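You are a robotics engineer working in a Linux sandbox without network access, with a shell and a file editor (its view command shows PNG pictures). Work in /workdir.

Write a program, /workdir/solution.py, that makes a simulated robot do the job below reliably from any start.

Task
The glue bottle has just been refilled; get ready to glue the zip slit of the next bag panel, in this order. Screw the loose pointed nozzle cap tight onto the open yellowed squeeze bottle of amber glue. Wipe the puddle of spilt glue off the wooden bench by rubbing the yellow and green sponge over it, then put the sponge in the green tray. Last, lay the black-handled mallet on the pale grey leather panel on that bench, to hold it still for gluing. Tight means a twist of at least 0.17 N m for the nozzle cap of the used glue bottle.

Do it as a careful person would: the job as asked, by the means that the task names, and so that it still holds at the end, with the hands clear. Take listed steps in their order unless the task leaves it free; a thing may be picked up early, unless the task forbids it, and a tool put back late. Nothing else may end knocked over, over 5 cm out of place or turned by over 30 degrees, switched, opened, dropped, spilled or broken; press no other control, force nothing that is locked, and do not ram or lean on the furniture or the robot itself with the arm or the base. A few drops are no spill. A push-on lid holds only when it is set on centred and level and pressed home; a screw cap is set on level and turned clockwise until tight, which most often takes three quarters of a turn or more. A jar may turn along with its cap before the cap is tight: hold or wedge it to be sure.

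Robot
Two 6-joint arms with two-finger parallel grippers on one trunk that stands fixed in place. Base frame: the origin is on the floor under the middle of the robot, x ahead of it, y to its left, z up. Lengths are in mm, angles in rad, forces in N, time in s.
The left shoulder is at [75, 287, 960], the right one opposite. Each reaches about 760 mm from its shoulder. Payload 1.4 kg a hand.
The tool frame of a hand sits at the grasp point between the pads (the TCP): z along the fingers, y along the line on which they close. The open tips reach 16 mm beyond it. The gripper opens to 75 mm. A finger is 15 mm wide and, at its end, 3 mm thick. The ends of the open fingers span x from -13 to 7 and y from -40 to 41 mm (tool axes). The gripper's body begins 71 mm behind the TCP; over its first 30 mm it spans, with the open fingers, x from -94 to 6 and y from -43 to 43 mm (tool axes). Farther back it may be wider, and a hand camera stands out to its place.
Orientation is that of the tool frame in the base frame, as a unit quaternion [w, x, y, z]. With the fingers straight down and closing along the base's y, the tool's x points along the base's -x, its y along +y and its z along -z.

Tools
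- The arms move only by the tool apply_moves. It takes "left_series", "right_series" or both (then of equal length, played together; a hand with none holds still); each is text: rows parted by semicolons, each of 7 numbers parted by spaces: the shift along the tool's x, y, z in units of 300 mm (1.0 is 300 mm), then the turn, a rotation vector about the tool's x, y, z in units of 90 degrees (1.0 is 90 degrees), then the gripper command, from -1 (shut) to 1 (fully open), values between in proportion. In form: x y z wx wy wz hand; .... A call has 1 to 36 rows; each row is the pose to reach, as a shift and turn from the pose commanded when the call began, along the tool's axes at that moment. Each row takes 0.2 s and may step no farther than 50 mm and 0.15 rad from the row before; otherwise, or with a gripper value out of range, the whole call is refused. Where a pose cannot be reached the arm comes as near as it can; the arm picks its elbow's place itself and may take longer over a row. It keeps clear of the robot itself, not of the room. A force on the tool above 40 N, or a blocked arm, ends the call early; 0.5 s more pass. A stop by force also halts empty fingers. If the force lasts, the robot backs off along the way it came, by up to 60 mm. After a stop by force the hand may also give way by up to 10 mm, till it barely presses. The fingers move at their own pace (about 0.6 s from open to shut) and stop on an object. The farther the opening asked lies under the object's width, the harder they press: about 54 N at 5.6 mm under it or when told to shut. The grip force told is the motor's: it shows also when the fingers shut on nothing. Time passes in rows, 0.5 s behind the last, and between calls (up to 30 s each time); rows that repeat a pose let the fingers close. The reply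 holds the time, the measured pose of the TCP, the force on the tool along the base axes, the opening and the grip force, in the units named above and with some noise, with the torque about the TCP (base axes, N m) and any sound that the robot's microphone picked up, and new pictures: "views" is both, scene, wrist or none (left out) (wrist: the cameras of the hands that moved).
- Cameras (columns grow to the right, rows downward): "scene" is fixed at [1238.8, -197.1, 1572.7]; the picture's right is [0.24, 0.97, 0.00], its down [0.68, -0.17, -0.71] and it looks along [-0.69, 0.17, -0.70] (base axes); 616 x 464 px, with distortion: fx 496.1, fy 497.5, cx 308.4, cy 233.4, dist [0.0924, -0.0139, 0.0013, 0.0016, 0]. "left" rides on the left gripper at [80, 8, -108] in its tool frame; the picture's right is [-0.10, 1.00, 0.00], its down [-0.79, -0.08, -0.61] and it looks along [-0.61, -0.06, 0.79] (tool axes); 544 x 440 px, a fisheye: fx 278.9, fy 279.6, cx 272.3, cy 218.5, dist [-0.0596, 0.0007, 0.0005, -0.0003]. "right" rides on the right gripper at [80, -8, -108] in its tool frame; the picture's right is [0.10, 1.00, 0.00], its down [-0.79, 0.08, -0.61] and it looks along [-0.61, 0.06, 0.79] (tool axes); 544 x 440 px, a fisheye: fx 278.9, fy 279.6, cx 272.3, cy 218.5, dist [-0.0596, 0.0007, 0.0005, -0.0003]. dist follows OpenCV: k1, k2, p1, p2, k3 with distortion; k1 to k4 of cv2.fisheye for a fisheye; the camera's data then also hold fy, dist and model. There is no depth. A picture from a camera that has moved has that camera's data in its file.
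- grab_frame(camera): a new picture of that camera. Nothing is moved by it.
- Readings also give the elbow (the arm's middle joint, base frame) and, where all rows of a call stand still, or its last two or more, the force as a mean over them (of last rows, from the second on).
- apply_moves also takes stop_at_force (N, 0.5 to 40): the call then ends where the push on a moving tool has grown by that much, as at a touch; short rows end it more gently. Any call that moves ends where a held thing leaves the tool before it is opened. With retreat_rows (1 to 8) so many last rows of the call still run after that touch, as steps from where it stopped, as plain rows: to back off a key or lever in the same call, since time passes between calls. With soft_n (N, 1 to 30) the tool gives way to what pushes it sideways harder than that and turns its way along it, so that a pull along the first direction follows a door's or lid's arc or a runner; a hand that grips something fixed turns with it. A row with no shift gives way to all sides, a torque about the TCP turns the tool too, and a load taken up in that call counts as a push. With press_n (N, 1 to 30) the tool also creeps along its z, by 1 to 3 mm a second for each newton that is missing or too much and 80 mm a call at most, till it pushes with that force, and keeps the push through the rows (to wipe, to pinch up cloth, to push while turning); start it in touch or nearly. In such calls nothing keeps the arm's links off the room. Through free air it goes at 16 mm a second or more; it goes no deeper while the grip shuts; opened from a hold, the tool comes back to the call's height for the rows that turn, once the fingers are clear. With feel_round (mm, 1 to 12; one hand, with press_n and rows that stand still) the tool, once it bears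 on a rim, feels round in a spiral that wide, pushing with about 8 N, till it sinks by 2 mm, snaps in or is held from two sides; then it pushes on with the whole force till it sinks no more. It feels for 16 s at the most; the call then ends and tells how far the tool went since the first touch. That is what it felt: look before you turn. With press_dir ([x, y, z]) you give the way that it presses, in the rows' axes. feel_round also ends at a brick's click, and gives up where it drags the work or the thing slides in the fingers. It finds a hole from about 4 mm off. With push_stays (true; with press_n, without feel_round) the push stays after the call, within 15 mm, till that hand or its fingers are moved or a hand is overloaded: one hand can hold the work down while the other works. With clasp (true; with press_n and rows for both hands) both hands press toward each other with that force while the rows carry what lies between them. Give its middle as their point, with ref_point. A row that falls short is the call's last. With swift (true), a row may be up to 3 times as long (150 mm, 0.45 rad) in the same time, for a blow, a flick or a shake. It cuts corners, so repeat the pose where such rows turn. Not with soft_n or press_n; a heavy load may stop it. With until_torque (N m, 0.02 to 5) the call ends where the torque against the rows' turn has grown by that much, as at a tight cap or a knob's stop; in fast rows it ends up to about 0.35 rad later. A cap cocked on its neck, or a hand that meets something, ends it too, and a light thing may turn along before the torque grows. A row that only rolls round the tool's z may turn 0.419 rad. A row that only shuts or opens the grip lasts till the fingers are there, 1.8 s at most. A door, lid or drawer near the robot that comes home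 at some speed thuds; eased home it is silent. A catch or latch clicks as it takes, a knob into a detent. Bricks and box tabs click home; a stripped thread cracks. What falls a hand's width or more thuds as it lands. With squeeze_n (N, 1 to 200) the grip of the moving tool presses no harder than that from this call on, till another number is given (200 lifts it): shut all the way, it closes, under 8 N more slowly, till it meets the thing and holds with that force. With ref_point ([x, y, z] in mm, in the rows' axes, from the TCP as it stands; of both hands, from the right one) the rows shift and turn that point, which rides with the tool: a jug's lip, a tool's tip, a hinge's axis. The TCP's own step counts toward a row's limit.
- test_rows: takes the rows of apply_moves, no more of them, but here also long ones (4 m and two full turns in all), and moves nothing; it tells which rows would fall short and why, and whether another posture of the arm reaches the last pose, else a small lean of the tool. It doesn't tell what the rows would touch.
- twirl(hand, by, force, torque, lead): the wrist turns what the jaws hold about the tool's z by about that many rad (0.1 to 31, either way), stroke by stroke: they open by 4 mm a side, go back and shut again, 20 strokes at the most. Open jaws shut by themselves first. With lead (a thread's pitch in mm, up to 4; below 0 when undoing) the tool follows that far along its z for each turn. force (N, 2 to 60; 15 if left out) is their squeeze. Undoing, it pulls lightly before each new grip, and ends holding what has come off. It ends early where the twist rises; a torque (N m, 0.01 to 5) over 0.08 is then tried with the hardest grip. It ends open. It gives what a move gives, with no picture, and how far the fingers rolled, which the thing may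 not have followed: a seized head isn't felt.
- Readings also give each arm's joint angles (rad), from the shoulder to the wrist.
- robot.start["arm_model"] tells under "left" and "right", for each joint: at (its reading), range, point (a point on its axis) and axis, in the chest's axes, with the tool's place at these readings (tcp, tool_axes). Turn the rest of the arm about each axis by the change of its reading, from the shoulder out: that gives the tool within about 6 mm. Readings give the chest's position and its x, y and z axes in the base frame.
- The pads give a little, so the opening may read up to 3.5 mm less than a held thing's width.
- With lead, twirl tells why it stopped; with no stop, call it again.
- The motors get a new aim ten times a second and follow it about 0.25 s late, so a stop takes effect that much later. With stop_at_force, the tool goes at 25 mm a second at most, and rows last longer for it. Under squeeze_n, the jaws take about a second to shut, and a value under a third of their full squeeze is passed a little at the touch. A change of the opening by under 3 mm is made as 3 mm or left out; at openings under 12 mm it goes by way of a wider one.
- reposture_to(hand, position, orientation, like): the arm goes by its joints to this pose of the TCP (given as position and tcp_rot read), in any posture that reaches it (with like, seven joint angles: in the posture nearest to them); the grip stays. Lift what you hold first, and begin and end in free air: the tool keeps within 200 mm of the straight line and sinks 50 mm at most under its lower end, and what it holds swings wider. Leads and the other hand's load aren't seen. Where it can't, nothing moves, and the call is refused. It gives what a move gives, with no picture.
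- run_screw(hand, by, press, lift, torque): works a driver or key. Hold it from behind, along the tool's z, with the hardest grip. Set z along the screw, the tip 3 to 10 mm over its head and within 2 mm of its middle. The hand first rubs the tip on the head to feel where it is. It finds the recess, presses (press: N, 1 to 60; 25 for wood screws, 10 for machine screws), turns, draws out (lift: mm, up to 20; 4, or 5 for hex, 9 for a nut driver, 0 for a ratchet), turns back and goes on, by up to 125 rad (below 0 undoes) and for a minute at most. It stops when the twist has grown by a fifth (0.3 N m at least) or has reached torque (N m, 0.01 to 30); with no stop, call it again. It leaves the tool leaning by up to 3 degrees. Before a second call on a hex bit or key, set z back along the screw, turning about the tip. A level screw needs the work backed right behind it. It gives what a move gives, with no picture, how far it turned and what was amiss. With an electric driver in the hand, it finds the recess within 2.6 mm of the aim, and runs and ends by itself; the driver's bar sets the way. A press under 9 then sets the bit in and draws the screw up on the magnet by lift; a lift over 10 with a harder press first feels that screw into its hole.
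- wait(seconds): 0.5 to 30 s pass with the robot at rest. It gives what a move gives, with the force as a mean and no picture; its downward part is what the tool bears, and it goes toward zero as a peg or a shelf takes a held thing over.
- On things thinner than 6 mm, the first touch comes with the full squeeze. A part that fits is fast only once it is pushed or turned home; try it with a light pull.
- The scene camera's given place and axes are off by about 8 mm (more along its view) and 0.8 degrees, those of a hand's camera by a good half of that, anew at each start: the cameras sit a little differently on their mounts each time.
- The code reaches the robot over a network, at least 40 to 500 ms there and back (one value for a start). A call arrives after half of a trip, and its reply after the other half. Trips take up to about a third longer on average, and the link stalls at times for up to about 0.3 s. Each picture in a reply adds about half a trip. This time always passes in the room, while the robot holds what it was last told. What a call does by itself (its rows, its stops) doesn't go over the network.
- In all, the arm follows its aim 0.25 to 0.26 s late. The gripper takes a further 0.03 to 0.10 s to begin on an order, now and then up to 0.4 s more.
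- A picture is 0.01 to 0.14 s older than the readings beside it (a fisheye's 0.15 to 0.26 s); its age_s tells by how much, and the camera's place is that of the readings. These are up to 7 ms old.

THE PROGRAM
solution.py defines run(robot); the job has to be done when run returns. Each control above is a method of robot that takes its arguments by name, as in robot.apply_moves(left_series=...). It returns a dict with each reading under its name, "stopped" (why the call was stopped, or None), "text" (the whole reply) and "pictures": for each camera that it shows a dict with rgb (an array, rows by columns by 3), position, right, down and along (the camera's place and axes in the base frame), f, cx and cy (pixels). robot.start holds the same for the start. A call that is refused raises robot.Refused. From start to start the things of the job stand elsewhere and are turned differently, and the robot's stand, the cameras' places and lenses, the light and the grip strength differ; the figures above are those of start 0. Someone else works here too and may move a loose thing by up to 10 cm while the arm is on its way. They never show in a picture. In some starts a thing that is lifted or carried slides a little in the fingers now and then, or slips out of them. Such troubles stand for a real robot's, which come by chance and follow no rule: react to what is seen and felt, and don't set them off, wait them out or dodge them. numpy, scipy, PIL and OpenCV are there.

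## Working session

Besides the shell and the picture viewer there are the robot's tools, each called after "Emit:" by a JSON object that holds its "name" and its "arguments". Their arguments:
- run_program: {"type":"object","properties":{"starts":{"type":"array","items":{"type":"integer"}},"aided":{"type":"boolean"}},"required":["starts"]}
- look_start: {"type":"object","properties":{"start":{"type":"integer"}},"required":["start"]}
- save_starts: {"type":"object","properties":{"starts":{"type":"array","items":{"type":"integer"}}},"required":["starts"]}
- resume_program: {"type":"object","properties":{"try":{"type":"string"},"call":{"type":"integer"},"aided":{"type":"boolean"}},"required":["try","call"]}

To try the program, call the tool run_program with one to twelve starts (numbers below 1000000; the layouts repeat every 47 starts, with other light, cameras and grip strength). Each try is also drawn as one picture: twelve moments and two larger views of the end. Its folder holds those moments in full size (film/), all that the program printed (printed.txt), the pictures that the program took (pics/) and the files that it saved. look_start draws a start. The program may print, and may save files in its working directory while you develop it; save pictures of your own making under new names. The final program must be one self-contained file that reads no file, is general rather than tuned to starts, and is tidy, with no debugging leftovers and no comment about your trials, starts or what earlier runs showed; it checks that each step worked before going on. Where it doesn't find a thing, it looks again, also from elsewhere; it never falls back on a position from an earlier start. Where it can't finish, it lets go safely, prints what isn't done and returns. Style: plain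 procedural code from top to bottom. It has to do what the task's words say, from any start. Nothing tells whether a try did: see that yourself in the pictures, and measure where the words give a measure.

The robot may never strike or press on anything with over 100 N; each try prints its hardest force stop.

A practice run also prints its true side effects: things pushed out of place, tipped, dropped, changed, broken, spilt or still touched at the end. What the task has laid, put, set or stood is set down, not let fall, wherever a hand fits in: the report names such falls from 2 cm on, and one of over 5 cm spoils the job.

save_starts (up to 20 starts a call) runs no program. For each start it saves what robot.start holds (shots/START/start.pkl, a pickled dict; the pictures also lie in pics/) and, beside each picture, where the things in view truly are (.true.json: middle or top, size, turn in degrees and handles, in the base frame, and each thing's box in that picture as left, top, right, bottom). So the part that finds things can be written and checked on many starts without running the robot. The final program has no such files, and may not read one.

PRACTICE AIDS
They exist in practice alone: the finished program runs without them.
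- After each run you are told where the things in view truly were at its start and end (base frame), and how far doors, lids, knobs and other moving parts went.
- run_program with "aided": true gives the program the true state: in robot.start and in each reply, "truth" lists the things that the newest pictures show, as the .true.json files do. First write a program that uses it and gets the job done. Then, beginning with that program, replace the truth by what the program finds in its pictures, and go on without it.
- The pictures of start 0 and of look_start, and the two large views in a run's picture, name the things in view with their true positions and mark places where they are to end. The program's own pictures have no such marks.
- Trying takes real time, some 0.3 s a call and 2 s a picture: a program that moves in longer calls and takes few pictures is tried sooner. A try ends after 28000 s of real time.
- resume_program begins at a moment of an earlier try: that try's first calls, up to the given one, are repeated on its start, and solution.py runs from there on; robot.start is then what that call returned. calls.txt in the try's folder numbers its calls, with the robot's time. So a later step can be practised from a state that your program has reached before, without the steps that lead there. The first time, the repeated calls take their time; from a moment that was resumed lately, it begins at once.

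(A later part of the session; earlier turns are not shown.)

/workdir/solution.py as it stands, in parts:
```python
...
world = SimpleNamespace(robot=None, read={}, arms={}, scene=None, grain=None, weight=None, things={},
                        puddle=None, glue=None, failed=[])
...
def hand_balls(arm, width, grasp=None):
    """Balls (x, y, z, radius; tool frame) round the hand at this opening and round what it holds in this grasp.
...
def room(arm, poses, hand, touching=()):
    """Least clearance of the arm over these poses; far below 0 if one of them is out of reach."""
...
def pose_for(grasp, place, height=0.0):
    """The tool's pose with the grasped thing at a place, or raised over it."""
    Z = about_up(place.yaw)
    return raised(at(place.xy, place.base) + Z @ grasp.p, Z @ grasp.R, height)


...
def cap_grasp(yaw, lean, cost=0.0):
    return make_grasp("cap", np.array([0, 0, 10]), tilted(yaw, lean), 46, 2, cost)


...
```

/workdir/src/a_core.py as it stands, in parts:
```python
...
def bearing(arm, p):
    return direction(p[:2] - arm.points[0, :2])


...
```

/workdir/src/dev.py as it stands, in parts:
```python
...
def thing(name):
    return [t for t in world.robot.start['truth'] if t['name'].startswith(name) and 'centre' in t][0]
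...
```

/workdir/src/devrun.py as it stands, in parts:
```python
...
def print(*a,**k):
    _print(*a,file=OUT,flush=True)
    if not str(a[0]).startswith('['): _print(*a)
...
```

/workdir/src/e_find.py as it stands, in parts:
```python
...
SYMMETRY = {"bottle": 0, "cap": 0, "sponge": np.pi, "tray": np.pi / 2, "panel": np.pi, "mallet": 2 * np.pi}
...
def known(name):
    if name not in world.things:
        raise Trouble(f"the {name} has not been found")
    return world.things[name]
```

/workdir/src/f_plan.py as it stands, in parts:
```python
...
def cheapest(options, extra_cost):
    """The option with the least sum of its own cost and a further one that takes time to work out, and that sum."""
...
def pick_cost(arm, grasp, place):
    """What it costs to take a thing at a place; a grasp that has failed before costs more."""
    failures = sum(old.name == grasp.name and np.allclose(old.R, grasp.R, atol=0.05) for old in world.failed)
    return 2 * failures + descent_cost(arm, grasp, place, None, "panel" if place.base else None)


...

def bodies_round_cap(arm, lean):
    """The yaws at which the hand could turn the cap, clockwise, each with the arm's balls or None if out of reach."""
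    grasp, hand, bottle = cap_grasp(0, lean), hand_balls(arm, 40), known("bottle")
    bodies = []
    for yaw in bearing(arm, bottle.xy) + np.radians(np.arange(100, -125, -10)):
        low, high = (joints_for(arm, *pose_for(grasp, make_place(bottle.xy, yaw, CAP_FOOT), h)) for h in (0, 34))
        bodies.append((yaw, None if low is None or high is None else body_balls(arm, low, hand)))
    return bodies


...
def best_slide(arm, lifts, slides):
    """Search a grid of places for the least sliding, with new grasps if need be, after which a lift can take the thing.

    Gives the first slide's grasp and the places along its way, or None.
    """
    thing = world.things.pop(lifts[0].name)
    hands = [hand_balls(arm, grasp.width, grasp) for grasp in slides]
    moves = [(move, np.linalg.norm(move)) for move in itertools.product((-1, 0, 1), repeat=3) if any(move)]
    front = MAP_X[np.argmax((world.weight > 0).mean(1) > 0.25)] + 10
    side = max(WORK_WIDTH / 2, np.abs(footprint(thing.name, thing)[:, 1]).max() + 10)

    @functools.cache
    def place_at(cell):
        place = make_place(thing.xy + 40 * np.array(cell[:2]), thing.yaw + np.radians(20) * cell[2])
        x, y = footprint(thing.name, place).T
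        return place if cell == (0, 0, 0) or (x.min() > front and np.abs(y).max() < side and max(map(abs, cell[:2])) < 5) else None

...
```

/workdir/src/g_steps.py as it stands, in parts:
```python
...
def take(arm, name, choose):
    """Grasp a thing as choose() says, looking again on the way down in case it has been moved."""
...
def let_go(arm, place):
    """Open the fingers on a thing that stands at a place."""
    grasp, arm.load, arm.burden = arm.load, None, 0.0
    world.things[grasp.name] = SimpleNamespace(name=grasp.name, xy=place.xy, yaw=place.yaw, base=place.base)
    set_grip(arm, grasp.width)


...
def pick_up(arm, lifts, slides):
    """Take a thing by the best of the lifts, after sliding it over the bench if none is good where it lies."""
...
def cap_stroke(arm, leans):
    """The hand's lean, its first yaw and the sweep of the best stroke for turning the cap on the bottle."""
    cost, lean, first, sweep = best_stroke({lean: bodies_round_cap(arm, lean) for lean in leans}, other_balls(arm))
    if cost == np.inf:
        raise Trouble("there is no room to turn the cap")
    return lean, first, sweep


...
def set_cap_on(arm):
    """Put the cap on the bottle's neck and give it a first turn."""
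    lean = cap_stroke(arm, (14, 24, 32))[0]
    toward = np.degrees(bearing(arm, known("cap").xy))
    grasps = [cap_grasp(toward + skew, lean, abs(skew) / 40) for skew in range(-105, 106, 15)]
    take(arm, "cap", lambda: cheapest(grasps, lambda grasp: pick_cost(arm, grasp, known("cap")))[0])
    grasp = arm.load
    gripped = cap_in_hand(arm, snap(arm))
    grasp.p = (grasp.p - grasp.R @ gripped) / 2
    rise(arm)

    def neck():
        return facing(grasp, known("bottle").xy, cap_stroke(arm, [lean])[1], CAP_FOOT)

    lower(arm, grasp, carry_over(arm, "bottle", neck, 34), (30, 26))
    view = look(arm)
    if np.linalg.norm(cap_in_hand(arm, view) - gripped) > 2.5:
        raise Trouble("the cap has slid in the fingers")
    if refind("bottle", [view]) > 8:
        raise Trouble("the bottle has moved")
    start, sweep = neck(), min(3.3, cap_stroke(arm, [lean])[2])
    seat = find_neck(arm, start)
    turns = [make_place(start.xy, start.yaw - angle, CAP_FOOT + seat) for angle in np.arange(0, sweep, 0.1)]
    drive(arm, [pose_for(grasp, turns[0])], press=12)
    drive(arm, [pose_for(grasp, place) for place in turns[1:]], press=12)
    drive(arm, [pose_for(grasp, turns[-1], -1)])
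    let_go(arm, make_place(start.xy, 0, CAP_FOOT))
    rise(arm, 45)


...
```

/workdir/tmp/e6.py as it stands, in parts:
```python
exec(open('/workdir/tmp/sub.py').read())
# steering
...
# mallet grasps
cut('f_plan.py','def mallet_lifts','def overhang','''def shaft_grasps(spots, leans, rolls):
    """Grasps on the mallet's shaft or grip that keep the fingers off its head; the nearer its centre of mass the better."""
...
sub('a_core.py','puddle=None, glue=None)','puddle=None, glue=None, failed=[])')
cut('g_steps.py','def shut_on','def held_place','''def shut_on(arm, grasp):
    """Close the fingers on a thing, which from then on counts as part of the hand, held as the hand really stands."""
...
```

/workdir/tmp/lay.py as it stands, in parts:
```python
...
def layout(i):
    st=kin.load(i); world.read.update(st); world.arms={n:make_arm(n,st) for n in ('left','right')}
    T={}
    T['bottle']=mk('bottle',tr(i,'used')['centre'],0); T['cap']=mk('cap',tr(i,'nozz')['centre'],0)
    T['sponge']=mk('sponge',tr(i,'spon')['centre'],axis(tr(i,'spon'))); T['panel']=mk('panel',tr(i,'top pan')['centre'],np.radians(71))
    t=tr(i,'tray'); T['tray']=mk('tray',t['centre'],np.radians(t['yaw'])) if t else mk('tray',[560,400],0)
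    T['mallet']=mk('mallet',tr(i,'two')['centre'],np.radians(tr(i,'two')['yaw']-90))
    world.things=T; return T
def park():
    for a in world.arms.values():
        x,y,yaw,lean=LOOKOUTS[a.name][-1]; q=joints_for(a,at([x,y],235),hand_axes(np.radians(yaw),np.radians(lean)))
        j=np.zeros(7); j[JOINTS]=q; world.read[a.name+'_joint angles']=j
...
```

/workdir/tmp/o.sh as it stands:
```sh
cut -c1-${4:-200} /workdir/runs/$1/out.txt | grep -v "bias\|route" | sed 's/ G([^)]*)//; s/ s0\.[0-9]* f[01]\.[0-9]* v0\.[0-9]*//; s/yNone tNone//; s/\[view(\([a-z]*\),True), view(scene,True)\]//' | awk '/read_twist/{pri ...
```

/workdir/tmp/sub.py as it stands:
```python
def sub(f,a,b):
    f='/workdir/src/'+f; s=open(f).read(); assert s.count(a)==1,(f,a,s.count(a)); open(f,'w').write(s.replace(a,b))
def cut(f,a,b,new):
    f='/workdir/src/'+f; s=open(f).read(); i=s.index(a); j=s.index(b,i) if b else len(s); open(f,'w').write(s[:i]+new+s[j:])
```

Emit:
{"name": "run_program", "arguments": {"starts": [262,257,246,273,263,281], "aided": true}}

```text
start 262: the program ran to its end; ended at 498 s after 298 calls; force stops 0; side effects: none; picture: runs/029_start262/film.png
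truly, at the start (base frame, mm): used glue bottle middle [577.0, -216.0, 819.0], turned 18.0 degrees; sponge middle [514.0, 205.0, 776.0]; tray for finished tags top [518.0, 371.0, 763.0], turned -90.0 degrees; two-faced mallet middle [649.0, -524.0, 772.0], turned 0.0 degrees; top panel of the left pile middle [700.0, 14.0, 763.0], its own corners [[661.0, 128.0, 764.0], [599.0, -53.0, 762.0], [724.0, -96.0, 763.0], [786.0, 86.0, 762.0]], 100% lying open; nozzle cap of the used glue bottle middle [490.0, -310.0, 793.0], turned -90.0 degrees; tray for finished tags middle [518.0, 371.0, 772.0], turned -90.0 degrees
truly, at the end (base frame, mm): used glue bottle middle [570.0, -221.0, 819.0], turned 17.0 degrees; sponge middle [514.0, 369.0, 780.0]; tray for finished tags top [518.0, 371.0, 763.0], turned -90.0 degrees; two-faced mallet middle [691.0, 49.0, 773.0], turned 161.0 degrees; top panel of the left pile middle [704.0, 13.0, 761.0], its own corners [[666.0, 128.0, 761.0], [602.0, -52.0, 761.0], [727.0, -97.0, 761.0], [791.0, 84.0, 761.0]], 100% lying open; tray for finished tags middle [518.0, 371.0, 772.0], turned -90.0 degrees; nozzle cap of the used glue bottle middle [570.0, -221.0, 898.0], turned 155.0 degrees; glue brush middle [535.0, -726.0, 765.0], turned -87.0 degrees; lid of the glue pot middle [560.0, -800.0, 818.0], turned -90.0 degrees; glue pot middle [560.0, -800.0, 791.0], turned -90.0 degrees
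Done: cap tight, spill wiped, sponge in the tray, mallet on the panel.

start 257: the program ran to its end; ended at 440 s after 245 calls; force stops 0; side effects: none; picture: runs/029_start257/film.png
truly, at the start (base frame, mm): used glue bottle middle [506.0, -132.0, 819.0], turned 3.0 degrees; sponge middle [404.0, 117.0, 776.0]; tray for finished tags top [459.0, 365.0, 763.0], turned 69.0 degrees; two-faced mallet middle [660.0, -305.0, 772.0], turned -53.0 degrees; top panel of the left pile middle [650.0, 14.0, 763.0], its own corners [[611.0, 129.0, 764.0], [549.0, -53.0, 762.0], [674.0, -96.0, 763.0], [736.0, 86.0, 762.0]], 100% lying open; tray for finished tags middle [459.0, 365.0, 772.0], turned 69.0 degrees; nozzle cap of the used glue bottle middle [440.0, -310.0, 793.0], turned -90.0 degrees; glue brush middle [485.0, -726.0, 765.0], turned -87.0 degrees
truly, at the end (base frame, mm): used glue bottle middle [506.0, -130.0, 819.0], turned 2.0 degrees; sponge middle [459.0, 365.0, 780.0]; tray for finished tags top [459.0, 365.0, 763.0], turned 69.0 degrees; two-faced mallet middle [616.0, -19.0, 773.0], turned -19.0 degrees; top panel of the left pile middle [652.0, 16.0, 761.0], its own corners [[613.0, 131.0, 762.0], [551.0, -51.0, 761.0], [676.0, -93.0, 761.0], [738.0, 88.0, 761.0]], 100% lying open; tray for finished tags middle [459.0, 365.0, 772.0], turned 69.0 degrees; nozzle cap of the used glue bottle middle [506.0, -130.0, 898.0], turned -173.0 degrees; glue brush middle [485.0, -726.0, 765.0], turned -87.0 degrees; lid of the glue pot middle [510.0, -800.0, 818.0], turned -90.0 degrees; pencil middle [730.0, 410.0, 764.0], turned -80.0 degrees; glue pot middle [510.0, -800.0, 791.0], turned -90.0 degrees; nozzle cap of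 the new glue bottle middle [650.0, -800.0, 898.0], turned -70.0 degrees
Done: cap tight, spill wiped, sponge in the tray, mallet on the panel.

start 246: the program ran to its end; ended at 471 s after 263 calls; force stops 0; side effects: none; picture: runs/029_start246/film.png
truly, at the start (base frame, mm): used glue bottle middle [456.0, -107.0, 819.0], turned 125.0 degrees; sponge middle [479.0, 150.0, 776.0]; tray for finished tags top [554.0, 404.0, 763.0], turned -173.0 degrees; two-faced mallet middle [602.0, -378.0, 772.0], turned 30.0 degrees; top panel of the left pile middle [650.0, 14.0, 763.0], its own corners [[611.0, 128.0, 764.0], [549.0, -53.0, 762.0], [674.0, -96.0, 763.0], [736.0, 86.0, 762.0]], 100% lying open; nozzle cap of the used glue bottle middle [440.0, -310.0, 793.0], turned -90.0 degrees; tray for finished tags middle [554.0, 404.0, 772.0], turned -173.0 degrees; glue brush middle [485.0, -726.0, 765.0], turned -87.0 degrees
truly, at the end (base frame, mm): used glue bottle middle [456.0, -109.0, 819.0], turned 123.0 degrees; sponge middle [549.0, 401.0, 780.0]; tray for finished tags top [554.0, 404.0, 763.0], turned -173.0 degrees; two-faced mallet middle [641.0, 46.0, 773.0], turned 161.0 degrees; top panel of the left pile middle [650.0, 14.0, 761.0], its own corners [[611.0, 129.0, 761.0], [549.0, -52.0, 761.0], [674.0, -95.0, 761.0], [736.0, 86.0, 761.0]], 100% lying open; tray for finished tags middle [554.0, 404.0, 772.0], turned -173.0 degrees; glue brush middle [485.0, -726.0, 765.0], turned -87.0 degrees; nozzle cap of the used glue bottle middle [456.0, -109.0, 898.0], turned -148.0 degrees; pencil middle [730.0, 410.0, 764.0], turned -80.0 degrees; lid of the glue pot middle [510.0, -800.0, 818.0], turned -90.0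 degrees; glue pot middle [510.0, -800.0, 791.0], turned -90.0 degrees
truly, parts that move: drying fan speed dial turns from 0 (shut) to 120 (open) degrees: 0 at the start, 0 to 0 on the way, 0 at the end; drying fan vanes turns from 0 (shut) to 180 (open) degrees: 0 at the start, 0 to 0 on the way, 0 at the end
Done: cap tight, spill wiped, sponge in the tray, mallet on the panel.

start 273: the program ran to its end; ended at 223 s after 94 calls; force stops 0; side effects: sponge was laid on the spill, not wiped over it; picture: runs/029_start273/film.png
truly, at the start (base frame, mm): used glue bottle middle [434.0, -238.0, 819.0], turned -147.0 degrees; sponge middle [474.0, 135.0, 776.0]; tray for finished tags top [537.0, 417.0, 763.0], turned 122.0 degrees; two-faced mallet middle [653.0, -306.0, 772.0], turned -56.0 degrees; top panel of the left pile middle [650.0, 14.0, 763.0], its own corners [[611.0, 128.0, 764.0], [549.0, -53.0, 762.0], [674.0, -96.0, 763.0], [736.0, 86.0, 762.0]], 100% lying open; nozzle cap of the used glue bottle middle [440.0, -310.0, 793.0], turned -90.0 degrees; glue brush middle [485.0, -726.0, 765.0], turned -87.0 degrees; lid of the glue pot middle [510.0, -800.0, 818.0], turned -90.0 degrees
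truly, at the end (base frame, mm): used glue bottle middle [434.0, -238.0, 819.0], turned -147.0 degrees; sponge middle [474.0, 135.0, 776.0]; tray for finished tags top [537.0, 417.0, 763.0], turned 122.0 degrees; two-faced mallet middle [653.0, -306.0, 772.0], turned -56.0 degrees; top panel of the left pile middle [650.0, 14.0, 763.0], its own corners [[611.0, 128.0, 764.0], [549.0, -53.0, 762.0], [674.0, -96.0, 763.0], [736.0, 86.0, 762.0]], 100% lying open; nozzle cap of the used glue bottle middle [440.0, -310.0, 793.0], turned -90.0 degrees; tray for finished tags middle [537.0, 417.0, 772.0], turned 122.0 degrees; glue brush middle [485.0, -726.0, 765.0], turned -87.0 degrees; lid of the glue pot middle [510.0, -800.0, 818.0], turned -90.0 degrees; pencil middle [730.0, 410.0, 764.0], turned -80.0 degrees; glue pot middle [510.0, -800.0, 791.0], turned -90.0 degrees; blunt bone folder middle [770.0, -579.0, 763.0], turned -78.0 degrees
the right hand has no way to grasp the cap; trying again
the right hand has no way to grasp the cap; trying again
the right hand has no way to grasp the cap; trying again
the right hand has no way to grasp the cap; trying again
the right hand has no way to grasp the cap; giving up
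Stopped because the right hand has no way to grasp the cap. Not done: screwing the cap tight, wiping up the glue, putting the sponge in the tray, laying the mallet on the panel.

start 263: the program ran to its end; ended at 799 s after 412 calls; force stops 0; side effects: sponge was laid on the spill, not wiped over it; picture: runs/029_start263/film.png
truly, at the start (base frame, mm): used glue bottle middle [537.0, -178.0, 819.0], turned -113.0 degrees; sponge middle [442.0, 84.0, 776.0]; tray for finished tags top [582.0, 255.0, 763.0], turned 174.0 degrees; two-faced mallet middle [603.0, -505.0, 772.0], turned -12.0 degrees; top panel of the left pile middle [700.0, -36.0, 763.0], its own corners [[661.0, 78.0, 764.0], [599.0, -103.0, 762.0], [724.0, -146.0, 763.0], [786.0, 36.0, 762.0]], 100% lying open; nozzle cap of the used glue bottle middle [490.0, -360.0, 793.0], turned -90.0 degrees; tray for finished tags middle [582.0, 255.0, 772.0], turned 174.0 degrees
truly, at the end (base frame, mm): used glue bottle middle [531.0, -189.0, 819.0], turned -121.0 degrees; sponge middle [442.0, 84.0, 776.0]; tray for finished tags top [582.0, 255.0, 763.0], turned 174.0 degrees; two-faced mallet middle [603.0, -505.0, 772.0], turned -12.0 degrees; top panel of the left pile middle [700.0, -36.0, 763.0], its own corners [[661.0, 78.0, 764.0], [599.0, -103.0, 762.0], [724.0, -146.0, 763.0], [786.0, 36.0, 762.0]], 100% lying open; nozzle cap of the used glue bottle middle [531.0, -189.0, 898.0], turned 177.0 degrees; tray for finished tags middle [582.0, 255.0, 772.0], turned 174.0 degrees; glue brush middle [535.0, -776.0, 765.0], turned -87.0 degrees
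the cap does not sit fully down on the bottle; trying again
the cap does not sit fully down on the bottle; trying again
the cap does not sit fully down on the bottle; trying again
the cap does not sit fully down on the bottle; trying again
the cap does not sit fully down on the bottle; giving up
Stopped because the cap does not sit fully down on the bottle. Not done: screwing the cap tight, wiping up the glue, putting the sponge in the tray, laying the mallet on the panel.

start 281: the program ran to its end; ended at 451 s after 250 calls; force stops 0; side effects: none; picture: runs/029_start281/film.png
truly, at the start (base frame, mm): used glue bottle middle [527.0, -173.0, 819.0], turned -117.0 degrees; sponge middle [470.0, 67.0, 776.0]; tray for finished tags top [526.0, 374.0, 763.0], turned -107.0 degrees; two-faced mallet middle [668.0, -350.0, 772.0], turned 167.0 degrees; top panel of the left pile middle [700.0, -36.0, 763.0], its own corners [[661.0, 78.0, 764.0], [599.0, -103.0, 762.0], [724.0, -146.0, 763.0], [786.0, 36.0, 762.0]], 100% lying open; nozzle cap of the used glue bottle middle [490.0, -360.0, 793.0], turned -90.0 degrees
truly, at the end (base frame, mm): used glue bottle middle [524.0, -178.0, 819.0], turned -120.0 degrees; sponge middle [528.0, 373.0, 780.0]; tray for finished tags top [527.0, 374.0, 763.0], turned -107.0 degrees; two-faced mallet middle [691.0, -1.0, 773.0], turned 161.0 degrees; top panel of the left pile middle [702.0, -34.0, 761.0], its own corners [[663.0, 80.0, 761.0], [600.0, -100.0, 761.0], [725.0, -144.0, 761.0], [788.0, 37.0, 761.0]], 100% lying open; tray for finished tags middle [527.0, 374.0, 772.0], turned -107.0 degrees; nozzle cap of the used glue bottle middle [524.0, -178.0, 898.0], turned 174.0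 degrees; glue brush middle [535.0, -776.0, 765.0], turned -87.0 degrees
Done: cap tight, spill wiped, sponge in the tray, mallet on the panel.
```

```bash
cd /workdir && sh tmp/o.sh 029_start273 1 20; echo; sh tmp/o.sh 029_start263 1 70; grep -h find_cap_on runs/029*/out.txt | cut -c1-150
```

```text
[12] find_cap_on_bottle  -> False None[440, -310, 793] y-90.0 t0 
[12] take_stock  -> None bottleP([ 426.7 -247.3] 0 b0) true [434, -238, 819] y-147.0 t0
 capP([ 431.1 -319.1] 0 b0) true [440, -310, 793] y-90.0 t0
 trayP([542.8 399.2] 31 b0) true [537, 417, 772] y122.0 t0
 panelP([640.9  -0. ] 69 b0) true [650, 14, 763] 
 spongeP([476.9 122.3] 70 b0) true [474, 135, 776] 
 malletP([ 643.2 -321.4] 213 b0) true [653, -306, 772] y-56.0 t2
arr1889 8.1s
the right hand has no way to grasp the cap; trying again
[31] find_cap_on_bottle  -> False None[440, -310, 793] y-90.0 t0 
[31] take_stock  -> None bottleP([ 426.6 -247.3] 0 b0) true [434, -238, 819] y-147.0 t0
 trayP([542.6 399.4] 31 b0) true [537, 417, 772] y122.0 t0
 panelP([640.9  -0. ] 69 b0) true [650, 14, 763] 
 spongeP([476.8 122.4] 70 b0) true [474, 135, 776] 
 malletP([ 643.4 -321.3] 213 b0) true [653, -306, 772] y-56.0 t2
 capP([ 430.5 -319.3] 0 b0) true [440, -310, 793] y-90.0 t0
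arr1889 7.0s
the right hand has no way to grasp the cap; trying again
[50] find_cap_on_bottle  -> False None[440, -310, 793] y-90.0 t0 
[50] take_stock  -> None bottleP([ 426.6 -247.3] 0 b0) true [434, -238, 819] y-147.0 t0

[12] find_cap_on_bottle  -> False None[490, -360, 793] y-90.0 t0 
[12] take_stock  -> None bottleP([ 533.8 -179.8] 0 b0) true [537, -178, 819] y-113.0 t0
 capP([ 486.8 -361.6] 0 b0) true [490, -360, 793] y-90.0 t0
 trayP([575.  253.7] 84 b0) true [582, 255, 772] y174.0 t0
 panelP([689.7 -35.2] 71 b0) true [700, -36, 763] 
 spongeP([438.7  82.7] 135 b0) true [442, 84, 776] 
 malletP([ 600.  -507.1] 258 b0) true [603, -505, 772] y-12.0 t2
arr1919 8.7s
[16] check_on cap  -> 0.36 cap=0.89/0.74 bot=0.46/0.73 tra=0.60 pan=0.85 spo=0.71 mal=0.54/0.71 | cap:0.89/0.74 now P([ 487.1 -361.8] 0 b0) true [
[18] lower right P([ 487.1 -361.8] 0 b0) [55, 42] -> 43.01 tcp[ 481.7 -360.5   62.2] op45.9 F[0.0, -1.5, 1.6] [490, -360, 793] y-90.0 
[20] check_on cap  -> 0.19 cap=0.87/0.75 bot=0.42/0.75 tra=0.60 pan=0.77 spo=0.75 mal=0.53/0.71 | cap:0.87/0.75 now P([ 487.1 -362. ] 0 b0) true [
[26] lower right P([ 487.1 -362. ] 0 b0) [30, 20, 10, 0] -> -0.30 tcp[ 483.2 -362.1   18.9] op45.9 F[2.9, 0.0, -0.6] [490, -360, 793] 
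[27] shut_on right -> None tcp[ 483.1 -362.    18.8] op30.3 F[2.9, 0.3, 1.1] [490, -359, 794] y-89.0 t0 
[28] cap_in_hand  -> [-0.4  0.4 19.5] None[490, -359, 794] y-89.0 t0 
[31] check_hold right -> None tcp[ 533.6 -186.8  162.8] op30.0 F[-7.4, -1.8, -1.7][538, -180, 937] y5.0 t1 
[33] check_on bottle  -> 0.16 bot=0.28/0.70 tra!0.35 pan=0.90 spo!0.43 mal=0.67/0.78 | bot:0.37/0.70 now P([ 533.7 -179.8] 0 b0) true [537, -178, 
[35] lower right P([ 533.7 -179.8] 92 b106) [30, 26] -> 26.28 tcp[ 533.8 -185.1  151.1] op30.0 F[6.3, 1.3, 1.9] [537, -178, 925] y5.0 t0 
[36] cap_in_hand  -> [-0.7  0.4 19.6] None[537, -178, 925] y5.0 t0 
[43] lower right P([ 534.  -179.4] 92 b106) [22, 18, 15, 2] -> 4.59 tcp[ 533.5 -183.9  129.4] op30.0 F[7.6, 0.4, 2.6] [536, -178, 904] y5.0 t1 
[43] find_neck  -> 4.59  
[47] let_go right P([ 534.  -179.4] 0 b106) -> None tcp[ 528.8 -176.4  128.3] op46.2 F[-4.4, -1.3, -3.4] 
[50] best_hold  ->  
[53] check_on bottle  -> 3.51 bot=0.35/0.71 tra=0.60 pan=0.91 spo=0.76 mal=0.63/0.74 | bot:0.37/0.71 now P([ 530.9 -181. ] 0 b0) true [534, -179, 8
[53] find_cap_on_bottle  -> True P([ 530.6 -180.2] 0 b109)[534, -179, 902] y-132.0 t0 
[56] lower left P([ 530.6 -180.2] 0 b0) [55, 42] -> 43.10 tcp[ 506.1 -154.1  126.2] op75.0 F[-2.4, 3.7, 1.5] [534, -179, 819] y-
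[58] find_cap_on_bottle  -> True P([ 532.9 -181.5] 0 b110)[534, -179, 902] y-132.0 t0 
[64] lower left P([ 532.9 -181.5] 0 b0) [30, 20, 12, 0] -> -1.20 tcp[ 521.3 -171.6   81.9] op75.0 F[-3.3, 3.2, 1.5] [534, -179, 
[65] hold_bottle left right -> None tcp[ 522.1 -172.3   83.3] op63.0 F[-2.1, 2.0, 2.3][534, -179, 819] y-115.0 t0 3.0s
[74] lower right P([ 530.9 -180.4] 34 b106) [24, 14, 6, 0, 0] -> -3.91 tcp[ 525.2 -182.9  121.4] op46.2 F[2.2, 0.4, -1.0] [534, -180, 902] y-132.0 t0 
0.05 0.05 0.04 0.03 0.09 0.08 0.09 0.08 0.12 0.06 0.10 0.11 0.11 0.09 0.09 0.13 0.08 0.09 0.05 0.12 0.08 0.05 0.05 0.05 0.05 0.07 0.10 0.10 0.04 0.05 0.20 0.49 [150] find_cap_on_bottle  -> True P([ 530.4 -189.4] 0 b110)[532, -183, 898] y-171.0 t0 
the cap does not sit fully down on the bottle; trying again
[169] find_cap_on_bottle  -> True P([ 529.1 -184.5] 0 b105)[532, -183, 898] y-171.0 t0 
[169] take_stock  -> None bottleP([ 529.1 -184.5] 0 b0) true [532, -183, 819] y-118.0 t0
 trayP([575.  253.6] 84 b0) true [582, 255, 772] y174.0 t0
 panelP([689.7 -35. ] 71 b0) true [700, -36, 763] 
 spongeP([438.8  82.8] 135 b0) true [442, 84, 776] 
 malletP([ 599.8 -506.9] 257 b0) true [603, -505, 772] y-12.0 t2
 capP([ 529.1 -184.5] 0 b105) true [532, -183, 898] y-171.0 t0
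arr1919 6.8s
[171] best_hold  ->  
[174] check_on bottle  -> 0.79 bot=0.35/0.69 tra=0.60 pan=0.90 spo=0.75 mal=0.61/0.71 | bot:0.35/0.70 now P([ 529.2 -185.2] 0 b0) true [532, -183, 
[174] find_cap_on_bottle  -> True P([ 529.2 -185. ] 0 b104)[532, -183, 898] y-171.0 t0 
[177] lower left P([ 529.2 -185. ] 0 b0) [55, 42] -> 40.52 tcp[ 504.7 -158.8  123.6] op75.0 F[-5.1, 4.8, 2.4] [532, -183, 819] y
[179] find_cap_on_bottle  -> True P([ 531.5 -186.2] 0 b105)[532, -183, 898] y-171.0 t0 
[185] lower left P([ 531.5 -186.2] 0 b0) [30, 20, 12, 0] -> -0.43 tcp[ 521.3 -176.4   82.7] op75.0 F[0.4, 1.0, -1.6] [532, -183,
[186] hold_bottle left right -> None tcp[ 521.2 -176.8   83.2] op63.0 F[0.4, -0.2, -0.6][532, -183, 819] y-118.0 t0 3.0s
[195] lower right P([ 529.3 -184.7] 34 b106) [24, 14, 6, 0, 0] -> 0.84 tcp[ 524.7 -188.3  126.1] op46.5 F[-2.6, -0.7, -2.5] [532, -183, 898] y-171.0 t0 
0.04 0.03 0.04 0.05 0.45 [214] find_cap_on_bottle  -> True P([ 529.8 -193.5] 0 b112)[532, -184, 898] y-174.0 t0 
the cap does not sit fully down on the bottle; trying again
[233] find_cap_on_bottle  -> True P([ 528.1 -185.6] 0 b106)[532, -184, 898] y-174.0 t0 
[233] take_stock  -> None bottleP([ 528.1 -185.6] 0 b0) true [532, -184, 819] y-118.0 t0
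 trayP([575.1 253.7] 84 b0) true [582, 255, 772] y174.0 t0
 panelP([689.8 -35.2] 71 b0) true [700, -36, 763] 
 spongeP([438.9  82.7] 135 b0) true [442, 84, 776] 
 malletP([ 599.6 -506.7] 257 b0) true [603, -505, 772] y-12.0 t2
 capP([ 528.1 -185.6] 0 b106) true [532, -184, 898] y-174.0 t0
arr1919 7.1s
[235] best_hold  ->  
[238] check_on bottle  -> 1.15 bot=0.35/0.70 tra=0.60 pan=0.90 spo=0.75 mal=0.60/0.73 | bot:0.36/0.70 now P([ 529.1 -186.2] 0 b0) true [532, -184, 
[238] find_cap_on_bottle  -> True P([ 528.3 -185.5] 0 b104)[532, -184, 898] y-174.0 t0 
[241] lower left P([ 528.3 -185.5] 0 b0) [55, 42] -> 41.87 tcp[ 502.5 -159.4  125. ] op75.0 F[-2.8, 3.1, 2.0] [532, -184, 819] y
[243] find_cap_on_bottle  -> True P([ 529.8 -186.5] 0 b106)[532, -184, 898] y-174.0 t0 
[249] lower left P([ 529.8 -186.5] 0 b0) [30, 20, 12, 0] -> -0.03 tcp[ 519.5 -176.    83.1] op75.0 F[-1.9, 2.6, 2.4] [532, -184,
[250] hold_bottle left right -> None tcp[ 519.6 -176.2   82.9] op63.0 F[-2.9, 2.6, 1.6][532, -184, 819] y-118.0 t0 2.9s
[259] lower right P([ 528.8 -185.6] 34 b106) [24, 14, 6, 0, 0] -> 2.00 tcp[ 526.5 -188.8  126.8] op46.2 F[5.8, 1.8, 0.8] [532, -185, 898] y-174.0 t0 
0.00 0.08 0.03 0.06 0.36 [278] find_cap_on_bottle  -> True P([ 530.3 -194.1] 0 b113)[532, -186, 898] y-177.0 t0 
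the cap does not sit fully down on the bottle; trying again
[297] find_cap_on_bottle  -> True P([ 528.7 -186.8] 0 b105)[532, -186, 898] y-177.0 t0 
[297] take_stock  -> None bottleP([ 528.7 -186.8] 0 b0) true [532, -186, 819] y-118.0 t0
 trayP([575.2 253.6] 84 b0) true [582, 255, 772] y174.0 t0
[12] find_cap_on_bottle  -> False None[440, -310, 793] y-90.0 t0 
[69] find_cap_on_bottle  -> True P([466.  -91.4] 0 b109)[456, -107, 902] y-151.0 t0 
[74] find_cap_on_bottle  -> True P([466.  -92.7] 0 b110)[456, -107, 902] y-151.0 t0 
[165] find_cap_on_bottle  -> True P([465.9 -93.1] 0 b107)[456, -109, 898] y-148.0 t0 
[12] find_cap_on_bottle  -> False None[440, -310, 793] y-90.0 t0 
[53] find_cap_on_bottle  -> True P([ 510.2 -118.7] 0 b109)[506, -132, 902] y-136.0 t0 
[58] find_cap_on_bottle  -> True P([ 512.  -116.4] 0 b110)[506, -132, 902] y-136.0 t0 
[153] find_cap_on_bottle  -> True P([ 508.6 -120.9] 0 b100)[506, -130, 898] y-173.0 t0 
[12] find_cap_on_bottle  -> False None[490, -310, 793] y-90.0 t0 
[53] find_cap_on_bottle  -> True P([ 577.4 -208.5] 0 b110)[574, -216, 903] y-127.0 t0 
[58] find_cap_on_bottle  -> True P([ 578.2 -210.5] 0 b109)[574, -216, 903] y-127.0 t0 
[180] find_cap_on_bottle  -> True P([ 568.8 -213.6] 0 b100)[570, -221, 898] y155.0 t0 
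[12] find_cap_on_bottle  -> False None[490, -360, 793] y-90.0 t0 
[53] find_cap_on_bottle  -> True P([ 530.6 -180.2] 0 b109)[534, -179, 902] y-132.0 t0 
[58] find_cap_on_bottle  -> True P([ 532.9 -181.5] 0 b110)[534, -179, 902] y-132.0 t0 
[150] find_cap_on_bottle  -> True P([ 530.4 -189.4] 0 b110)[532, -183, 898] y-171.0 t0 
[169] find_cap_on_bottle  -> True P([ 529.1 -184.5] 0 b105)[532, -183, 898] y-171.0 t0 
[174] find_cap_on_bottle  -> True P([ 529.2 -185. ] 0 b104)[532, -183, 898] y-171.0 t0 
[179] find_cap_on_bottle  -> True P([ 531.5 -186.2] 0 b105)[532, -183, 898] y-171.0 t0 
[214] find_cap_on_bottle  -> True P([ 529.8 -193.5] 0 b112)[532, -184, 898] y-174.0 t0 
[233] find_cap_on_bottle  -> True P([ 528.1 -185.6] 0 b106)[532, -184, 898] y-174.0 t0 
[238] find_cap_on_bottle  -> True P([ 528.3 -185.5] 0 b104)[532, -184, 898] y-174.0 t0 
[243] find_cap_on_bottle  -> True P([ 529.8 -186.5] 0 b106)[532, -184, 898] y-174.0 t0 
[278] find_cap_on_bottle  -> True P([ 530.3 -194.1] 0 b113)[532, -186, 898] y-177.0 t0 
[297] find_cap_on_bottle  -> True P([ 528.7 -186.8] 0 b105)[532, -186, 898] y-177.0 t0 
[302] find_cap_on_bottle  -> True P([ 529.1 -187.2] 0 b104)[532, -186, 898] y-177.0 t0 
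[307] find_cap_on_bottle  -> True P([ 530.6 -189.2] 0 b106)[532, -186, 898] y-177.0 t0 
[342] find_cap_on_bottle  -> True P([ 531.2 -197.1] 0 b114)[532, -187, 898] y180.0 t0 
[361] find_cap_on_bottle  -> True P([ 529.1 -188.4] 0 b105)[532, -187, 898] y180.0 t0 
[366] find_cap_on_bottle  -> True P([ 528.8 -188.3] 0 b105)[532, -187, 898] y180.0 t0 
[371] find_cap_on_bottle  -> True P([ 530.5 -189.8] 0 b105)[532, -187, 898] y180.0 t0 
[406] find_cap_on_bottle  -> True P([ 529.9 -198.9] 0 b114)[531, -189, 898] y177.0 t0 
[12] find_cap_on_bottle  -> False None[440, -310, 793] y-90.0 t0 
[31] find_cap_on_bottle  -> False None[440, -310, 793] y-90.0 t0 
[50] find_cap_on_bottle  -> False None[440, -310, 793] y-90.0 t0 
[69] find_cap_on_bottle  -> False None[440, -310, 793] y-90.0 t0 
[88] find_cap_on_bottle  -> False None[440, -310, 793] y-90.0 t0 
[12] find_cap_on_bottle  -> False None[490, -360, 793] y-90.0 t0 
[53] find_cap_on_bottle  -> True P([ 533.3 -162.9] 0 b109)[526, -173, 902] y-121.0 t0 
[58] find_cap_on_bottle  -> True P([ 533.3 -162.4] 0 b111)[526, -173, 902] y-121.0 t0 
[162] find_cap_on_bottle  -> True P([ 528.2 -170.2] 0 b99)[524, -178, 898] y174.0 t0 
```

```bash
cd /workdir && cat tmp/t35.py tmp/t66.py tmp/lay.py tmp/v.py
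```

```text
exec(open('/workdir/tmp/lay.py').read())
for i in range(47):
    T=layout(i); park(); b=T['bottle']; r=world.arms['right']; l=world.arms['left']
    s1=best_stroke({lean:bodies_round_cap(r,lean) for lean in (14,24,32)},other_balls(r))
    T['cap'].xy=b.xy; T['cap'].base=106
    g=best_hold(l,r)
    if g is None: print(i,'NONE'); continue
    held=body_balls(l,joints_for(l,*pose_for(g,b)),hand_balls(l,60))
    s=best_stroke({lean:bodies_round_cap(r,lean) for lean in (0,8,15,32)},held)
    print('%d: %d/%.0f k%.0f %d/%.0f'%(i,s1[1],np.degrees(s1[3]),g.cost*40,s[1],np.degrees(s[3])),end=' | ',flush=True)
exec(open('/workdir/tmp/off.py').read())
import re
for run in sys.argv[1:]:
    L=loadlog(run); f,rot,sc=to_map(L); s=run[9:]
    txt=open(f'/workdir/runs/{run}/out.txt').read()
    sets=[(c,vs) for c,n,vs,mid,half,r in L['looks'] if n=='bottle' and len(vs)>2][:2]
    sets+=[(int(c),[int(c)-1,int(c)]) for c in re.findall(r'\[(\d+)\] cap_on_bottle',txt)[:4]]
    sets+=[(int(c),[int(c)-1,int(c)]) for c in re.findall(r'\[(\d+)\] check_on bottle',txt)[1:2]]
    for c,vs in sets:
        V=ready(L,vs); t=true_at(L,c,'cap'); b=f(true_at(L,c,'bottle')['centre'])
        foot,fit=fit_round(nearest_views(V,b),CAP,at(b,109),8,ways=np.eye(3),usable=unhidden)
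        s+=' | %d%s f%.2f %.0f'%(c,V[0].name[0]+str(len(V)),fit,np.linalg.norm(foot[:2]-b))+(' %+.1f'%(foot[2]-t['centre'][2]+32) if t['centre'][2]>850 else ' off')
    print(s.replace('f0.','f.'),flush=True)
exec(open('/workdir/tmp/off.py').read())
import time
sys.path.insert(0,'/workdir/tmp'); import kin
def tr(i,n):
    for k in (i,i+47):
        if k>59: break
        for c in ('scene','left','right'):
            for t in kin.truth(k,c):
                if t['name'].startswith(n) and 'centre' in t: return t
def axis(t):
    c=np.array(t['corners'])[:,:2]; return direction(max([c[1]-c[0],c[2]-c[1]],key=np.linalg.norm))
def mk(n,xy,yaw): return SimpleNamespace(name=n,xy=np.array(xy[:2],float),yaw=yaw,base=0.0)
def layout(i):
    st=kin.load(i); world.read.update(st); world.arms={n:make_arm(n,st) for n in ('left','right')}
    T={}
    T['bottle']=mk('bottle',tr(i,'used')['centre'],0); T['cap']=mk('cap',tr(i,'nozz')['centre'],0)
    T['sponge']=mk('sponge',tr(i,'spon')['centre'],axis(tr(i,'spon'))); T['panel']=mk('panel',tr(i,'top pan')['centre'],np.radians(71))
    t=tr(i,'tray'); T['tray']=mk('tray',t['centre'],np.radians(t['yaw'])) if t else mk('tray',[560,400],0)
    T['mallet']=mk('mallet',tr(i,'two')['centre'],np.radians(tr(i,'two')['yaw']-90))
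    world.things=T; return T
def park():
    for a in world.arms.values():
        x,y,yaw,lean=LOOKOUTS[a.name][-1]; q=joints_for(a,at([x,y],235),hand_axes(np.radians(yaw),np.radians(lean)))
        j=np.zeros(7); j[JOINTS]=q; world.read[a.name+'_joint angles']=j
world.weight=(MAP_XY[...,0]>330)*1.0
exec(open('/workdir/tmp/off.py').read())
L=loadlog(sys.argv[1]); ims=[]
for c in sys.argv[2:]:
    v=L['by'][int(c)]; im=cv2.resize(v.rgb[:,:,::-1],(544,440)); cv2.putText(im,f'{v.name} {v.call}',(4,14),0,0.5,(0,0,255),1); ims.append(im)
grid(ims,min(3,len(ims)))
```

```bash
cd /workdir && cat > build.sh <<'E'
cd /workdir; if [ "$1" = dev ]; then cat src/[a-g]_*.py src/dev.py src/devrun.py $2 > solution.py; else cat src/[a-g]_*.py > solution.py; fi; python -m py_compile solution.py
E
cat > tmp/t70.py <<'E'
exec(open('/workdir/tmp/lay.py').read())
T=layout(38); park(); r=world.arms['right']
T['bottle'].xy=np.array([426.7,-247.3]); T['cap'].xy=np.array([431.1,-319.1])
for lean in (-25,-12,0,14,24,32,45,52):
    print(lean,[int(max(-99,room(r,[pose_for(g,T['cap'],h) for h in (70,45,20,0)],hand_balls(r,46),('cap','bench')))) for yaw in range(-120,121,15) for g in [cap_grasp(yaw,lean)]])
print(r.limits)
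for i in range(47):
    T=layout(i); print(i,T['bottle'].xy,T['cap'].xy,int(np.linalg.norm(T['bottle'].xy-T['cap'].xy)),end=' | ')
E
python tmp/t70.py
```

```text
-25 [19, 22, 22, 22, 21, -99, -99, -99, -99, -99, -99, -99, -34, -38, -38, -33, -38]
-12 [15, 12, 12, 13, 15, 15, 12, 6, 0, -5, -11, -21, -36, -33, -38, -32, -37]
0 [10, -2, -4, 0, 10, 10, 4, -1, -3, -5, -11, -22, -31, -31, -32, -24, -99]
14 [-99, -7, -11, -1, 0, -4, -6, -6, -3, -5, -11, -16, -20, -20, -14, -14, -99]
24 [-99, -11, -13, -8, -13, -13, -13, -8, -3, -5, -8, -9, -12, -9, 0, -99, -99]
32 [-99, -99, -18, -18, -22, -20, -17, -7, -3, -4, -3, -2, -2, 3, 11, -99, -99]
45 [-99, -99, -33, -30, -36, -28, -15, -7, -3, 3, 7, 13, 18, 23, -99, -99, -99]
52 [-99, -99, -99, -35, -36, -28, -15, -7, 0, 4, 4, 4, 4, 4, -99, -99, -99]
[[-2.58  3.02]
 [-1.54  2.06]
 [ 0.03  3.05]
 [-1.54  1.54]
 [ 0.03  3.11]
 [-2.06  2.06]]
0 [ 550. -141.] [ 490. -310.] 179 | 1 [ 383. -194.] [ 390. -310.] 116 | 2 [ 542. -230.] [ 490. -310.] 95 | 3 [ 403. -237.] [ 440. -360.] 128 | 4 [ 439. -208.] [ 490. -360.] 160 | 5 [ 454. -116.] [ 440. -310.] 194 | 6 [ 482. -109.] [ 490. -310.] 201 | 7 [ 378. -188.] [ 440. -310.] 136 | 8 [ 398. -229.] [ 440. -360.] 137 | 9 [ 475. -159.] [ 440. -310.] 155 | 10 [ 549. -225.] [ 490. -310.] 103 | 11 [ 456. -107.] [ 440. -310.] 203 | 12 [ 404. -259.] [ 440. -360.] 107 | 13 [ 389. -231.] [ 440. -310.] 94 | 14 [456. -46.] [ 440. -260.] 214 | 15 [ 396. -253.] [ 440. -360.] 115 | 16 [ 473. -219.] [ 390. -360.] 163 | 17 [ 431. -133.] [ 390. -260.] 133 | 18 [ 405. -124.] [ 440. -310.] 189 | 19 [ 470. -226.] [ 390. -360.] 156 | 20 [ 508. -322.] [ 440. -360.] 77 | 21 [ 447. -188.] [ 440. -260.] 72 | 22 [ 506. -132.] [ 440. -310.] 189 | 23 [ 487. -142.] [ 440. -260.] 127 | 24 [ 346. -158.] [ 390. -360.] 206 | 25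 [ 450. -206.] [ 440. -310.] 104 | 26 [ 447. -160.] [ 440. -260.] 100 | 27 [ 577. -216.] [ 490. -310.] 128 | 28 [ 537. -178.] [ 490. -360.] 187 | 29 [ 516. -208.] [ 440. -260.] 92 | 30 [ 478. -188.] [ 390. -310.] 150 | 31 [ 445. -218.] [ 440. -310.] 92 | 32 [ 503. -184.] [ 440. -260.] 98 | 33 [395. -95.] [ 440. -310.] 219 | 34 [ 508. -232.] [ 440. -310.] 103 | 35 [ 368. -116.] [ 390. -310.] 195 | 36 [352. -87.] [ 390. -260.] 177 | 37 [ 489. -105.] [ 440. -310.] 210 | 38 [ 434. -238.] [ 440. -310.] 72 | 39 [ 346. -126.] [ 390. -310.] 189 | 40 [ 501. -171.] [ 490. -310.] 139 | 41 [ 428. -223.] [ 390. -310.] 94 | 42 [ 385. -204.] [ 390. -310.] 106 | 43 [ 437. -136.] [ 440. -260.] 124 | 44 [ 327. -112.] [ 390. -310.] 207 | 45 [ 398. -135.] [ 390. -310.] 175 | 46 [ 527. -173.] [ 490. -360.] 190 | 
```

```bash
cd /workdir && cat > tmp/e1.py <<'E'
exec(open('/workdir/tmp/sub.py').read())
sub('f_plan.py','''def bodies_round_cap(arm, lean):''','''def cap_grasps(arm, leans):
    toward = np.degrees(bearing(arm, known("cap").xy))
    return [cap_grasp(toward + skew, lean, abs(skew) / 40) for skew in sorted(range(-105, 106, 15), key=abs) for lean in leans]


def bodies_round_cap(arm, lean):''')
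sub('f_plan.py','''    moves = [(move, np.linalg.norm(move)) for move in itertools.product((-1, 0, 1), repeat=3) if any(move)]
''','''    turns = (-1, 0, 1) if SYMMETRY[thing.name] else [0]
    moves = [(move, np.linalg.norm(move)) for move in itertools.product((-1, 0, 1), (-1, 0, 1), turns) if any(move)]
''')
sub('g_steps.py','''    toward = np.degrees(bearing(arm, known("cap").xy))
    grasps = [cap_grasp(toward + skew, lean, abs(skew) / 40) for skew in range(-105, 106, 15)]
    take(arm, "cap", lambda: cheapest(grasps, lambda grasp: pick_cost(arm, grasp, known("cap")))[0])
''','''    pick_up(arm, cap_grasps(arm, [lean]), cap_grasps(arm, (-12, 0, 14, 30, 45)))
''')
sub('g_steps.py','''SimpleNamespace(name=grasp.name, xy=place.xy, yaw=place.yaw, base=place.base)''','''SimpleNamespace(name=grasp.name, xy=place.xy, yaw=place.yaw * bool(SYMMETRY[grasp.name]), base=place.base)''')
E
python tmp/e1.py
cat > tmp/t71.py <<'E'
exec(open('/workdir/tmp/lay.py').read())
for i in range(47):
    T=layout(i); park(); r=world.arms['right']; t=time.time()
    lean=cap_stroke(r,(14,24,32))[0]; lifts=cap_grasps(r,[lean])
    g,c=cheapest(lifts,lambda g:pick_cost(r,g,T['cap']))
    s='%d: l%d c%.1f'%(i,lean,c)
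    if c>3:
        f=best_slide(r,lifts,cap_grasps(r,(-12,0,14,30,45)))
        s+=' slide '+(str((f[0].R[:,2].round(2),[p.xy-T['cap'].xy for p in f[1]])) if f else 'NONE')+' %.1fs\n'%(time.time()-t)
    print(s,end=' | ',flush=True)
E
python tmp/t71.py
```

```text
0: l24 c0.8 | 1: l14 c1.9 | 2: l14 c2.2 | 3: l14 c1.9 | 4: l14 c1.9 | 5: l14 c1.9 | 6: l14 c1.9 | 7: l14 c1.9 | 8: l14 c1.9 | 9: l14 c1.9 | 10: l14 c2.2 | 11: l14 c1.9 | 12: l14 c1.9 | 13: l14 c1.9 | 14: l14 c1.9 | 15: l14 c1.9 | 16: l14 c1.9 | 17: l14 c1.9 | 18: l14 c1.9 | 19: l14 c1.9 | 20: l14 cinf slide (array([ 0.7 ,  0.07, -0.71]), [array([0., 0.]), array([-40., -40.])]) 0.2s
 | 21: l14 cinf slide (array([ 0.29,  0.65, -0.71]), [array([0., 0.]), array([  0., -40.])]) 0.2s
 | 22: l14 c1.9 | 23: l14 c1.9 | 24: l14 c1.9 | 25: l14 c1.9 | 26: l14 c1.9 | 27: l24 c0.8 | 28: l14 c1.9 | 29: l14 c3.0 slide (array([ 0.7 ,  0.07, -0.71]), [array([0., 0.]), array([-40., -40.])]) 0.2s
 | 30: l14 c1.9 | 31: l14 c1.9 | 32: l14 c2.6 | 33: l14 c1.9 | 34: l14 c2.2 | 35: l14 c1.9 | 36: l14 c1.9 | 37: l14 c1.9 | 38: l14 cinf slide (array([ 0.2 ,  0.68, -0.71]), [array([0., 0.]), array([  0., -40.])]) 0.2s
 | 39: l14 c1.9 | 40: l14 c1.9 | 41: l14 c1.9 | 42: l14 c1.9 | 43: l14 c1.9 | 44: l14 c1.9 | 45: l14 c1.9 | 46: l14 c1.9 | 
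```

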